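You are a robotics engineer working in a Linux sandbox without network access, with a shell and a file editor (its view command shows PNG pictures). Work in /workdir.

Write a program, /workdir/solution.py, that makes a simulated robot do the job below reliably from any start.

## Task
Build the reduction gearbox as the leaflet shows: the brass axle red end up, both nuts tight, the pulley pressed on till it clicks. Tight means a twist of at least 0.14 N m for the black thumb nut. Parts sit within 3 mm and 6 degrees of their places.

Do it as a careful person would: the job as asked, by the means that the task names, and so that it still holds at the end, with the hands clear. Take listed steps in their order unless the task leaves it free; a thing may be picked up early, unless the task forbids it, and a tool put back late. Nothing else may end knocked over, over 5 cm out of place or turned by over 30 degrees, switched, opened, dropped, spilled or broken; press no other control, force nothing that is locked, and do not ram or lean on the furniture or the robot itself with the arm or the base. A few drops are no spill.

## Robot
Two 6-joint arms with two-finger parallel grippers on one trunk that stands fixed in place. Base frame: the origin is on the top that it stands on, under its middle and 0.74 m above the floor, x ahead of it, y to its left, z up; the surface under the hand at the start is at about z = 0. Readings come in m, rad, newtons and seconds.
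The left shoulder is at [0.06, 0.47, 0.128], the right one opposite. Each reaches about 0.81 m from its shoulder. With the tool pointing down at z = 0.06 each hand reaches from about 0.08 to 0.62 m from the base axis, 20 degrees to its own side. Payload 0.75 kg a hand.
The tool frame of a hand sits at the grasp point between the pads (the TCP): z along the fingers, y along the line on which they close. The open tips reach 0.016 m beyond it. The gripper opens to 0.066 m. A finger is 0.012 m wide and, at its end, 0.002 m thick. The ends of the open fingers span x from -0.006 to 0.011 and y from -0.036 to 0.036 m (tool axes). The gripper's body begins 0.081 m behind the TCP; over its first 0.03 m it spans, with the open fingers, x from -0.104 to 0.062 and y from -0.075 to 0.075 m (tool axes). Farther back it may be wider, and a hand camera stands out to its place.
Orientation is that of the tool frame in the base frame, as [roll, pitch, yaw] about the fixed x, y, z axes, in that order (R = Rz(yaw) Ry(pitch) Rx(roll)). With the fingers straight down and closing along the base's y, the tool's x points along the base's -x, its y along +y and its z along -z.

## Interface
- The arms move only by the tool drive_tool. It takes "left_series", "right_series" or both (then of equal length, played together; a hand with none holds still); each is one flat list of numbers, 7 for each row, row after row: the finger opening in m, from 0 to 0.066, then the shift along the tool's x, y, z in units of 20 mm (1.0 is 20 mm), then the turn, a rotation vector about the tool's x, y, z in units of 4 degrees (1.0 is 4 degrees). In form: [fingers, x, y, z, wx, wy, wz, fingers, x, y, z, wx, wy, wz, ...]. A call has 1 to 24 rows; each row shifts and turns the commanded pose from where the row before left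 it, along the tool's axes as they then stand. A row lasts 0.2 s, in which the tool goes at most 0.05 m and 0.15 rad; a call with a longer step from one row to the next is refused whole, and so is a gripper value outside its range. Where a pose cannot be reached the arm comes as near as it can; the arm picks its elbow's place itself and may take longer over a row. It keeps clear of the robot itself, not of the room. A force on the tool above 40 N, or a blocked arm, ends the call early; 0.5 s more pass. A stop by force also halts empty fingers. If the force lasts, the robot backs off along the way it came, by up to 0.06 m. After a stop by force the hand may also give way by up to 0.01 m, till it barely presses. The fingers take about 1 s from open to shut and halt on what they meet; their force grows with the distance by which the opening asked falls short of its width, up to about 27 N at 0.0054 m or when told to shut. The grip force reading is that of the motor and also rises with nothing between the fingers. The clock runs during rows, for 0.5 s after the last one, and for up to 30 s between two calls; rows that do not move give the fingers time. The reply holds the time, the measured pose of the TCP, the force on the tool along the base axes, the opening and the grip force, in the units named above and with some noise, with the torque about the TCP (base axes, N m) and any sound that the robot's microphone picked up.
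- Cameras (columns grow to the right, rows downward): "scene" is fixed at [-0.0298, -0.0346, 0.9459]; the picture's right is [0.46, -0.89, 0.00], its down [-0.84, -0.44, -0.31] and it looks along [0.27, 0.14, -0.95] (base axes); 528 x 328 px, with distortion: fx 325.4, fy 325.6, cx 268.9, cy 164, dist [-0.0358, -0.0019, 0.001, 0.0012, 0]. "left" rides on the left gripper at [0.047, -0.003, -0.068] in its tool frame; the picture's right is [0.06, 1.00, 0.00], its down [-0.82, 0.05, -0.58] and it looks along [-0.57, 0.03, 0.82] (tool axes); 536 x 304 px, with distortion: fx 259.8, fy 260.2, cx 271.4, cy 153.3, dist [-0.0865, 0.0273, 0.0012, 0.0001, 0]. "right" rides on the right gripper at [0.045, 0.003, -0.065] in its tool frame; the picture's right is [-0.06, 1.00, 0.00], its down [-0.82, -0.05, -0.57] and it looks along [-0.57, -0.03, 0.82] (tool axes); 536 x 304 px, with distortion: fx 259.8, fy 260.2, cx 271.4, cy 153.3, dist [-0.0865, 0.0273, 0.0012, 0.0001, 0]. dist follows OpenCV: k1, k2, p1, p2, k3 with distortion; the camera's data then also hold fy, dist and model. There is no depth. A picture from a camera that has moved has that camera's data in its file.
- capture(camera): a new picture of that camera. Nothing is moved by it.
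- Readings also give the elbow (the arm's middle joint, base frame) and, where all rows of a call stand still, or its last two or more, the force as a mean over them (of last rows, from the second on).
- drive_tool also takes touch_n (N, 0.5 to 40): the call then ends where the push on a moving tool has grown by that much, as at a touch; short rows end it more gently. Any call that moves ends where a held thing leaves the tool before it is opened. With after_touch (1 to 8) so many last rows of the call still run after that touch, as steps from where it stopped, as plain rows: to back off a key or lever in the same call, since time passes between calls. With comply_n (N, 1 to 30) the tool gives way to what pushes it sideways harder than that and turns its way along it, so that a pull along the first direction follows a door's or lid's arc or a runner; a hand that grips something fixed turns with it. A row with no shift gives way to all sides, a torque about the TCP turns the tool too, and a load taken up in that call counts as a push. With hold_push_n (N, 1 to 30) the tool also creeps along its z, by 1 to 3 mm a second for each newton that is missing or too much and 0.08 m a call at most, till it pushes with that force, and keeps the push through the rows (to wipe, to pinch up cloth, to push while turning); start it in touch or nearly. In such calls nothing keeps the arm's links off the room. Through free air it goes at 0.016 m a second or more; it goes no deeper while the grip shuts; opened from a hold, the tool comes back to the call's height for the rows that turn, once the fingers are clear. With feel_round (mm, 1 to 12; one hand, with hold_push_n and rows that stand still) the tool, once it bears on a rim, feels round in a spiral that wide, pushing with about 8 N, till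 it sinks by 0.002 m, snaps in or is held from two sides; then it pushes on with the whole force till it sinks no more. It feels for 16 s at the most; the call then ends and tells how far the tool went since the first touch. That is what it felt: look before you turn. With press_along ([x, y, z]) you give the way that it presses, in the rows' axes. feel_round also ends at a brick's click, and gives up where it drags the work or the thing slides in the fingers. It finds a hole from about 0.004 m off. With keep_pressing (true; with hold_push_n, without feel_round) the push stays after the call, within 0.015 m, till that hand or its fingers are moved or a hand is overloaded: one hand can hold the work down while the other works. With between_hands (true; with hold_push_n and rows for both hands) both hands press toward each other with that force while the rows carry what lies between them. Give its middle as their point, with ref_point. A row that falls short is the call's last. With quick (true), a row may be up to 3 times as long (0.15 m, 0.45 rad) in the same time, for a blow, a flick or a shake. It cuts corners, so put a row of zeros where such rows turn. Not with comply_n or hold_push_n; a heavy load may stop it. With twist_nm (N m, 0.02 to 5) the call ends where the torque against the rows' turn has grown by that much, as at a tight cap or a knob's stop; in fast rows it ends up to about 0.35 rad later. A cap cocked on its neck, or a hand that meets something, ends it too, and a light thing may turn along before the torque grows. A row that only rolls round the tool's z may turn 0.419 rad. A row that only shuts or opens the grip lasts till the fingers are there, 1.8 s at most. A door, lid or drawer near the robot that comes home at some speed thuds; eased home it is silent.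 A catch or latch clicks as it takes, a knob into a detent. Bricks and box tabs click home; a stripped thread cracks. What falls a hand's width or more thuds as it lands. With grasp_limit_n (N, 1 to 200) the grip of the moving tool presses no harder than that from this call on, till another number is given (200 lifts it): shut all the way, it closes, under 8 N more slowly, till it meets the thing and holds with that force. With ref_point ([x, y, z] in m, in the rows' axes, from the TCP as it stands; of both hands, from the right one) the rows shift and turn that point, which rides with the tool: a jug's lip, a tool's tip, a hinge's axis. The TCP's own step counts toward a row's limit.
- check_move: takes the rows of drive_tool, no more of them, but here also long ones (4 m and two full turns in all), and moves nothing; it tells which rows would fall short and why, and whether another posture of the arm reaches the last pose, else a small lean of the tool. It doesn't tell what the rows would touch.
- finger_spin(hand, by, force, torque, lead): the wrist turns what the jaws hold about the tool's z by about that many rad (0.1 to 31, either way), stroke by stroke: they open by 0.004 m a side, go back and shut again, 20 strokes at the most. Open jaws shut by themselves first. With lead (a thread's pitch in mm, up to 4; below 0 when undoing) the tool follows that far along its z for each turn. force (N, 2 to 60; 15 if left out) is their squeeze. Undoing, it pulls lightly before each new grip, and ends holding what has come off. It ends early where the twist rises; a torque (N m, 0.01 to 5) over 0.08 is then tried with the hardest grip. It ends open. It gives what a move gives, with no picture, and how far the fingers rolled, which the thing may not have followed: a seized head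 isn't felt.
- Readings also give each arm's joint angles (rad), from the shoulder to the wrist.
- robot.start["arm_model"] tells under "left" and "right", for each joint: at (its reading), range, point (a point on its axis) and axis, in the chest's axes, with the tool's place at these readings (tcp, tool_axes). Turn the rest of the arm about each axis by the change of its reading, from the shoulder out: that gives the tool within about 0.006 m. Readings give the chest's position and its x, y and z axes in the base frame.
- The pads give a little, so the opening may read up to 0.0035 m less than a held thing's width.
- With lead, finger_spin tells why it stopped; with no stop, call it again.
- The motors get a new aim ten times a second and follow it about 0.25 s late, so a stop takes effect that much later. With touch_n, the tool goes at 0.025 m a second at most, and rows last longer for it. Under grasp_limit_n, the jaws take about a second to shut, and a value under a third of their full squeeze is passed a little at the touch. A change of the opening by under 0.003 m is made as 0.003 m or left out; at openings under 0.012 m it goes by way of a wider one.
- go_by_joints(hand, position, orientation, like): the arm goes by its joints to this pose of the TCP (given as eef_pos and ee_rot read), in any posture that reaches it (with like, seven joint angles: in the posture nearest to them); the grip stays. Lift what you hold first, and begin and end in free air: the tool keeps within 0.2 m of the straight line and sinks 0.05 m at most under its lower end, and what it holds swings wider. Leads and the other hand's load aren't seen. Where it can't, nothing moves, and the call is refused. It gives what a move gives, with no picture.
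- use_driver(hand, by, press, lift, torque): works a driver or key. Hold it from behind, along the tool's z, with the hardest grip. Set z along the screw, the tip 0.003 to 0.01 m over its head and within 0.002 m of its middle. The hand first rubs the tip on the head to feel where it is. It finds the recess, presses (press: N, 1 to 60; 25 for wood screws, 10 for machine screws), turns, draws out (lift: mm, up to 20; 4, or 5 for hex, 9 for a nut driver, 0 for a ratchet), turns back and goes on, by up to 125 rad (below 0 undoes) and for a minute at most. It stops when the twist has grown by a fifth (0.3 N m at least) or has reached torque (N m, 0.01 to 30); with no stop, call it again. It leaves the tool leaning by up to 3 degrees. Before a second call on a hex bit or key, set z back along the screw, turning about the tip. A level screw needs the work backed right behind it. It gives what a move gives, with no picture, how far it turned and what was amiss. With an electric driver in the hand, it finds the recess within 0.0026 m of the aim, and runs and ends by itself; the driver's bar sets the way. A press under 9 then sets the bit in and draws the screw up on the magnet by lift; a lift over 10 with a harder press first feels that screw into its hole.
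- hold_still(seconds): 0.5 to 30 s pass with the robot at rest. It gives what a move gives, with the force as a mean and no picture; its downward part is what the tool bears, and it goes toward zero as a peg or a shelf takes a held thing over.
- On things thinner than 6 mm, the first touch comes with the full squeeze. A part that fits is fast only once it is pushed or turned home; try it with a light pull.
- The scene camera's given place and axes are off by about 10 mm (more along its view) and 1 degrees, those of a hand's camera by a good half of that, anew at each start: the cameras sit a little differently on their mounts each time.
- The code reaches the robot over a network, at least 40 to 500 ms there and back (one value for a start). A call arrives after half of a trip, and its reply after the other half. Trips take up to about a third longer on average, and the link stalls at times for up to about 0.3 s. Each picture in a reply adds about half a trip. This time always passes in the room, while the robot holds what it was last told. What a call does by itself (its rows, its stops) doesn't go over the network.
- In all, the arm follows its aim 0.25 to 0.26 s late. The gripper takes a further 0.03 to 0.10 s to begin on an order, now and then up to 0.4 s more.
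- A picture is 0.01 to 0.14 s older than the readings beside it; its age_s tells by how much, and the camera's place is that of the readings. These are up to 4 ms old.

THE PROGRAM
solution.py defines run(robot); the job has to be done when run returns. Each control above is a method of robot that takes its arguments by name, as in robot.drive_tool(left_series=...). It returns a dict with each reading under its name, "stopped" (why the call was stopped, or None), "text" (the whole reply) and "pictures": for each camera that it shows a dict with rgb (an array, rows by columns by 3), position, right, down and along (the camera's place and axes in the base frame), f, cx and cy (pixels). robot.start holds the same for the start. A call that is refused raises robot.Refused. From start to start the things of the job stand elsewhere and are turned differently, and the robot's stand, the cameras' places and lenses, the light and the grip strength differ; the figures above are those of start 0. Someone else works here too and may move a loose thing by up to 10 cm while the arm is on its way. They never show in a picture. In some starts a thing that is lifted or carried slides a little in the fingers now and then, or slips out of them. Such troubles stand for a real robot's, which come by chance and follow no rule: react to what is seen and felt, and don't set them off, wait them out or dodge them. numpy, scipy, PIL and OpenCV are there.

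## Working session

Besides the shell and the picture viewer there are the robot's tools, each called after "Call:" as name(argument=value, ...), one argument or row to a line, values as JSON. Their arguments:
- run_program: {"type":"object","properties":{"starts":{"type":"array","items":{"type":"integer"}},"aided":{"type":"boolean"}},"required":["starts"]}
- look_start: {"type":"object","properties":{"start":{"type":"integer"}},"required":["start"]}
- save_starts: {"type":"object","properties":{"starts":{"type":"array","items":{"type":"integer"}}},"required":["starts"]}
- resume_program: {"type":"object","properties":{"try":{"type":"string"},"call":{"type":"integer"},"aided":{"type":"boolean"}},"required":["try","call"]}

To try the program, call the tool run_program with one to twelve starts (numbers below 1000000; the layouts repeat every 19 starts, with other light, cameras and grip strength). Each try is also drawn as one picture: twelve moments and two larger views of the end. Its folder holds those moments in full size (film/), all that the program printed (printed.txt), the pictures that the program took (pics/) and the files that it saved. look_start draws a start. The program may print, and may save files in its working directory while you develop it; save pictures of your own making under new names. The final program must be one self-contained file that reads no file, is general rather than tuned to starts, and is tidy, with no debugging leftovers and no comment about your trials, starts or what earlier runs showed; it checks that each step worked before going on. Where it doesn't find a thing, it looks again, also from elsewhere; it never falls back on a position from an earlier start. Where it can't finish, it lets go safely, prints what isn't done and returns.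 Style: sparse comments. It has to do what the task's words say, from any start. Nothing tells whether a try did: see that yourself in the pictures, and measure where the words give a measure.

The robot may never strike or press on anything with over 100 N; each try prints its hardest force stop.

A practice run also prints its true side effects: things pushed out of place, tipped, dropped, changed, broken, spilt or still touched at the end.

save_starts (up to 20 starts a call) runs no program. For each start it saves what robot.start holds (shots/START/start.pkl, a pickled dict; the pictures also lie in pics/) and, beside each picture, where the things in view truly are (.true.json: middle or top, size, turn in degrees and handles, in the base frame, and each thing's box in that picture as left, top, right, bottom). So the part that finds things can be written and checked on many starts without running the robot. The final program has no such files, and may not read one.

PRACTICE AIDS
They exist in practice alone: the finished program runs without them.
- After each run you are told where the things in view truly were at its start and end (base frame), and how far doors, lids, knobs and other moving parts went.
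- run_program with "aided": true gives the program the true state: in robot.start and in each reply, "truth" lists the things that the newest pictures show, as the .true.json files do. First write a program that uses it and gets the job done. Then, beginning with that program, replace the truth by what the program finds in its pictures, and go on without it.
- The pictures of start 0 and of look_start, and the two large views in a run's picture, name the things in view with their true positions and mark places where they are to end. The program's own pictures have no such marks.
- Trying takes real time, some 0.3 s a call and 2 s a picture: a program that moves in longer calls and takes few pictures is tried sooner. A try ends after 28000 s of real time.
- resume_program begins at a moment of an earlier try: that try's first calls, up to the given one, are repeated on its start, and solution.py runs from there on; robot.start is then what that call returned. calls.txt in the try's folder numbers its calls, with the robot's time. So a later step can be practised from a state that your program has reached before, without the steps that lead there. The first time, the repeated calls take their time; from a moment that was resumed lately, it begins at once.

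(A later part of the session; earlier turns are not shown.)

View /tmp/coll063b.png

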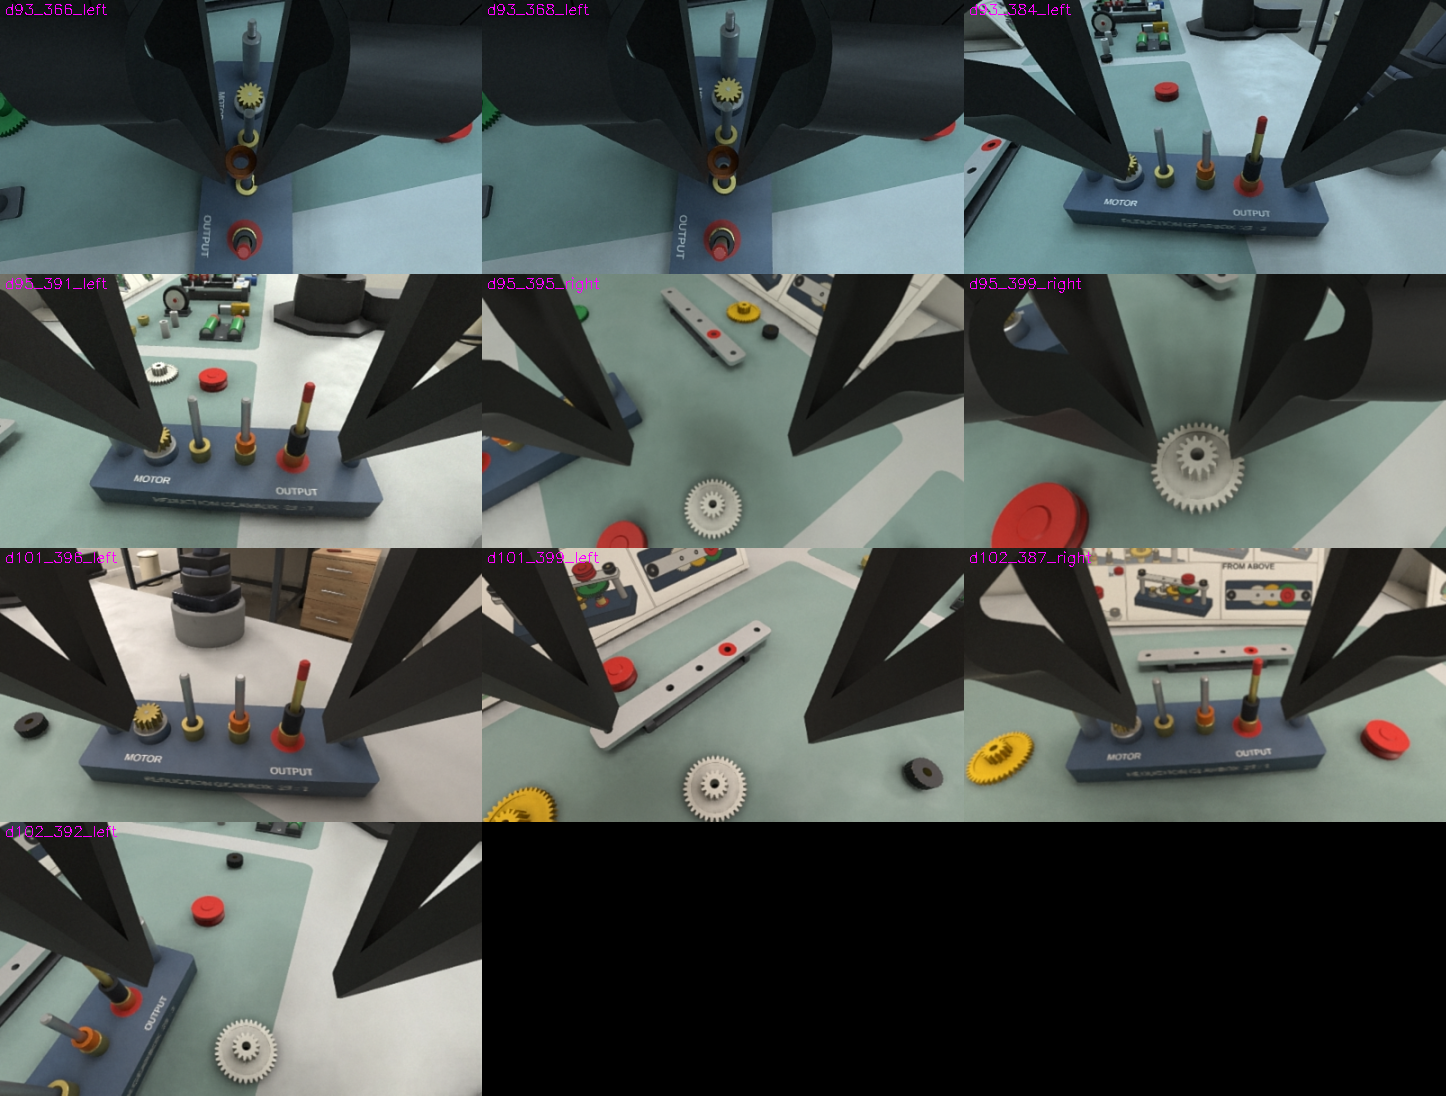

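```bash
cd /workdir && cmp solution.py runs/063_start102/solution.py && echo same; grep -nE "open\(|pickle|truth|imwrite|\.save\(|np\.load|start [0-9]+|trace" solution.py | head; grep -nE "^import|^from" solution.py; grep -nE "click|torque=|twist" solution.py | cut -c1-170; awk '/def .*pulley/,/^$/' solution.py | head -70
```

```text
same
1163:            return sum(apart(T, M) < 90 and np.trace(T[:3, :3].T @ M[:3, :3]) > 2.95 for M in self.mishaps)
2:import itertools
3:from contextlib import suppress
4:from functools import lru_cache
5:from math import acos, asin, atan2, cos, hypot, pi, radians, sin
6:from typing import NamedTuple
8:import cv2
9:import numpy as np
10:from numpy.linalg import norm
11:from scipy.spatial import ConvexHull
12:from scipy.spatial.transform import Rotation
61:def twist(x):
65:def untwist(M):
353:    """Covariance of a twist, from three spreads in mm and three in degrees."""
539:                step = -np.linalg.solve(H + prior, g + prior @ np.r_[untwist(inv(expected) @ relative), slack])
540:                relative, slack = relative @ twist(step[:6]), slack + step[6:]
733:        """Covariance of the hand's twist in the room that no calibration explains."""
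761:            step = untwist(inv(last) @ T)
841:        return q if norm(untwist(inv(T) @ self.pose(q))[3:]) < radians(tilt) else self.joints(T)
859:            step = untwist(inv(self.chain(last)[0]) @ self.chain(aim)[0])
951:            add(index[arm][n:], np.eye(6), np.linalg.inv(OFFSET_PRIOR), untwist(arm.offset))
958:            camera = twist(wobbles[view]) @ tool @ arm.mount
963:            miss = untwist(inv(camera @ fit.relative) @ pose) - fit.pull
973:            arm.offset = arm.offset @ twist(step[index[arm][n:]])
993:    """A twist's covariance, given along axes, in the frame of pose."""
1344:            twists = [untwist(mount @ inv(arm.mount)) for mount, fit in own if fit.support > 0.85]
1345:            arm.mount = twist(np.median(twists or [np.zeros(6)], 0)) @ arm.mount
1962:        """Presses the held pulley harder and harder, till it clicks."""
1966:            if self.clicked() or z < step.seat - 3.5 or self.arm.force[2] > HARDEST_PUSH:
1970:    def clicked(self):
1971:        return 'snap' in self.arm.heard or 'click' in self.arm.heard
2005:            self.felt_home = self.clicked() if step.kind == 'pulley' else -3 < felt < 1.5 and force > 4
2040:        """Turns the open fingers back and centres them on the nut; for the last twist, their pads' middle."""
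2065:        """Runs the nut down with a light grip, seats it slowly with a hard one, and twists it tight twice over."""
2073:                arm.roll(0.35, 0.025, twist_nm=torque)
2075:                arm.roll(free, twist_nm=0.08)
2077:                arm.roll(high - low, 0.07, twist_nm=0.1)
2137:        self.place(step, self.clicked() if step.kind == 'pulley' else self.foot(step)[2] < step.seat + 2)
2190:            raise Trouble('the pulley did not click')
```

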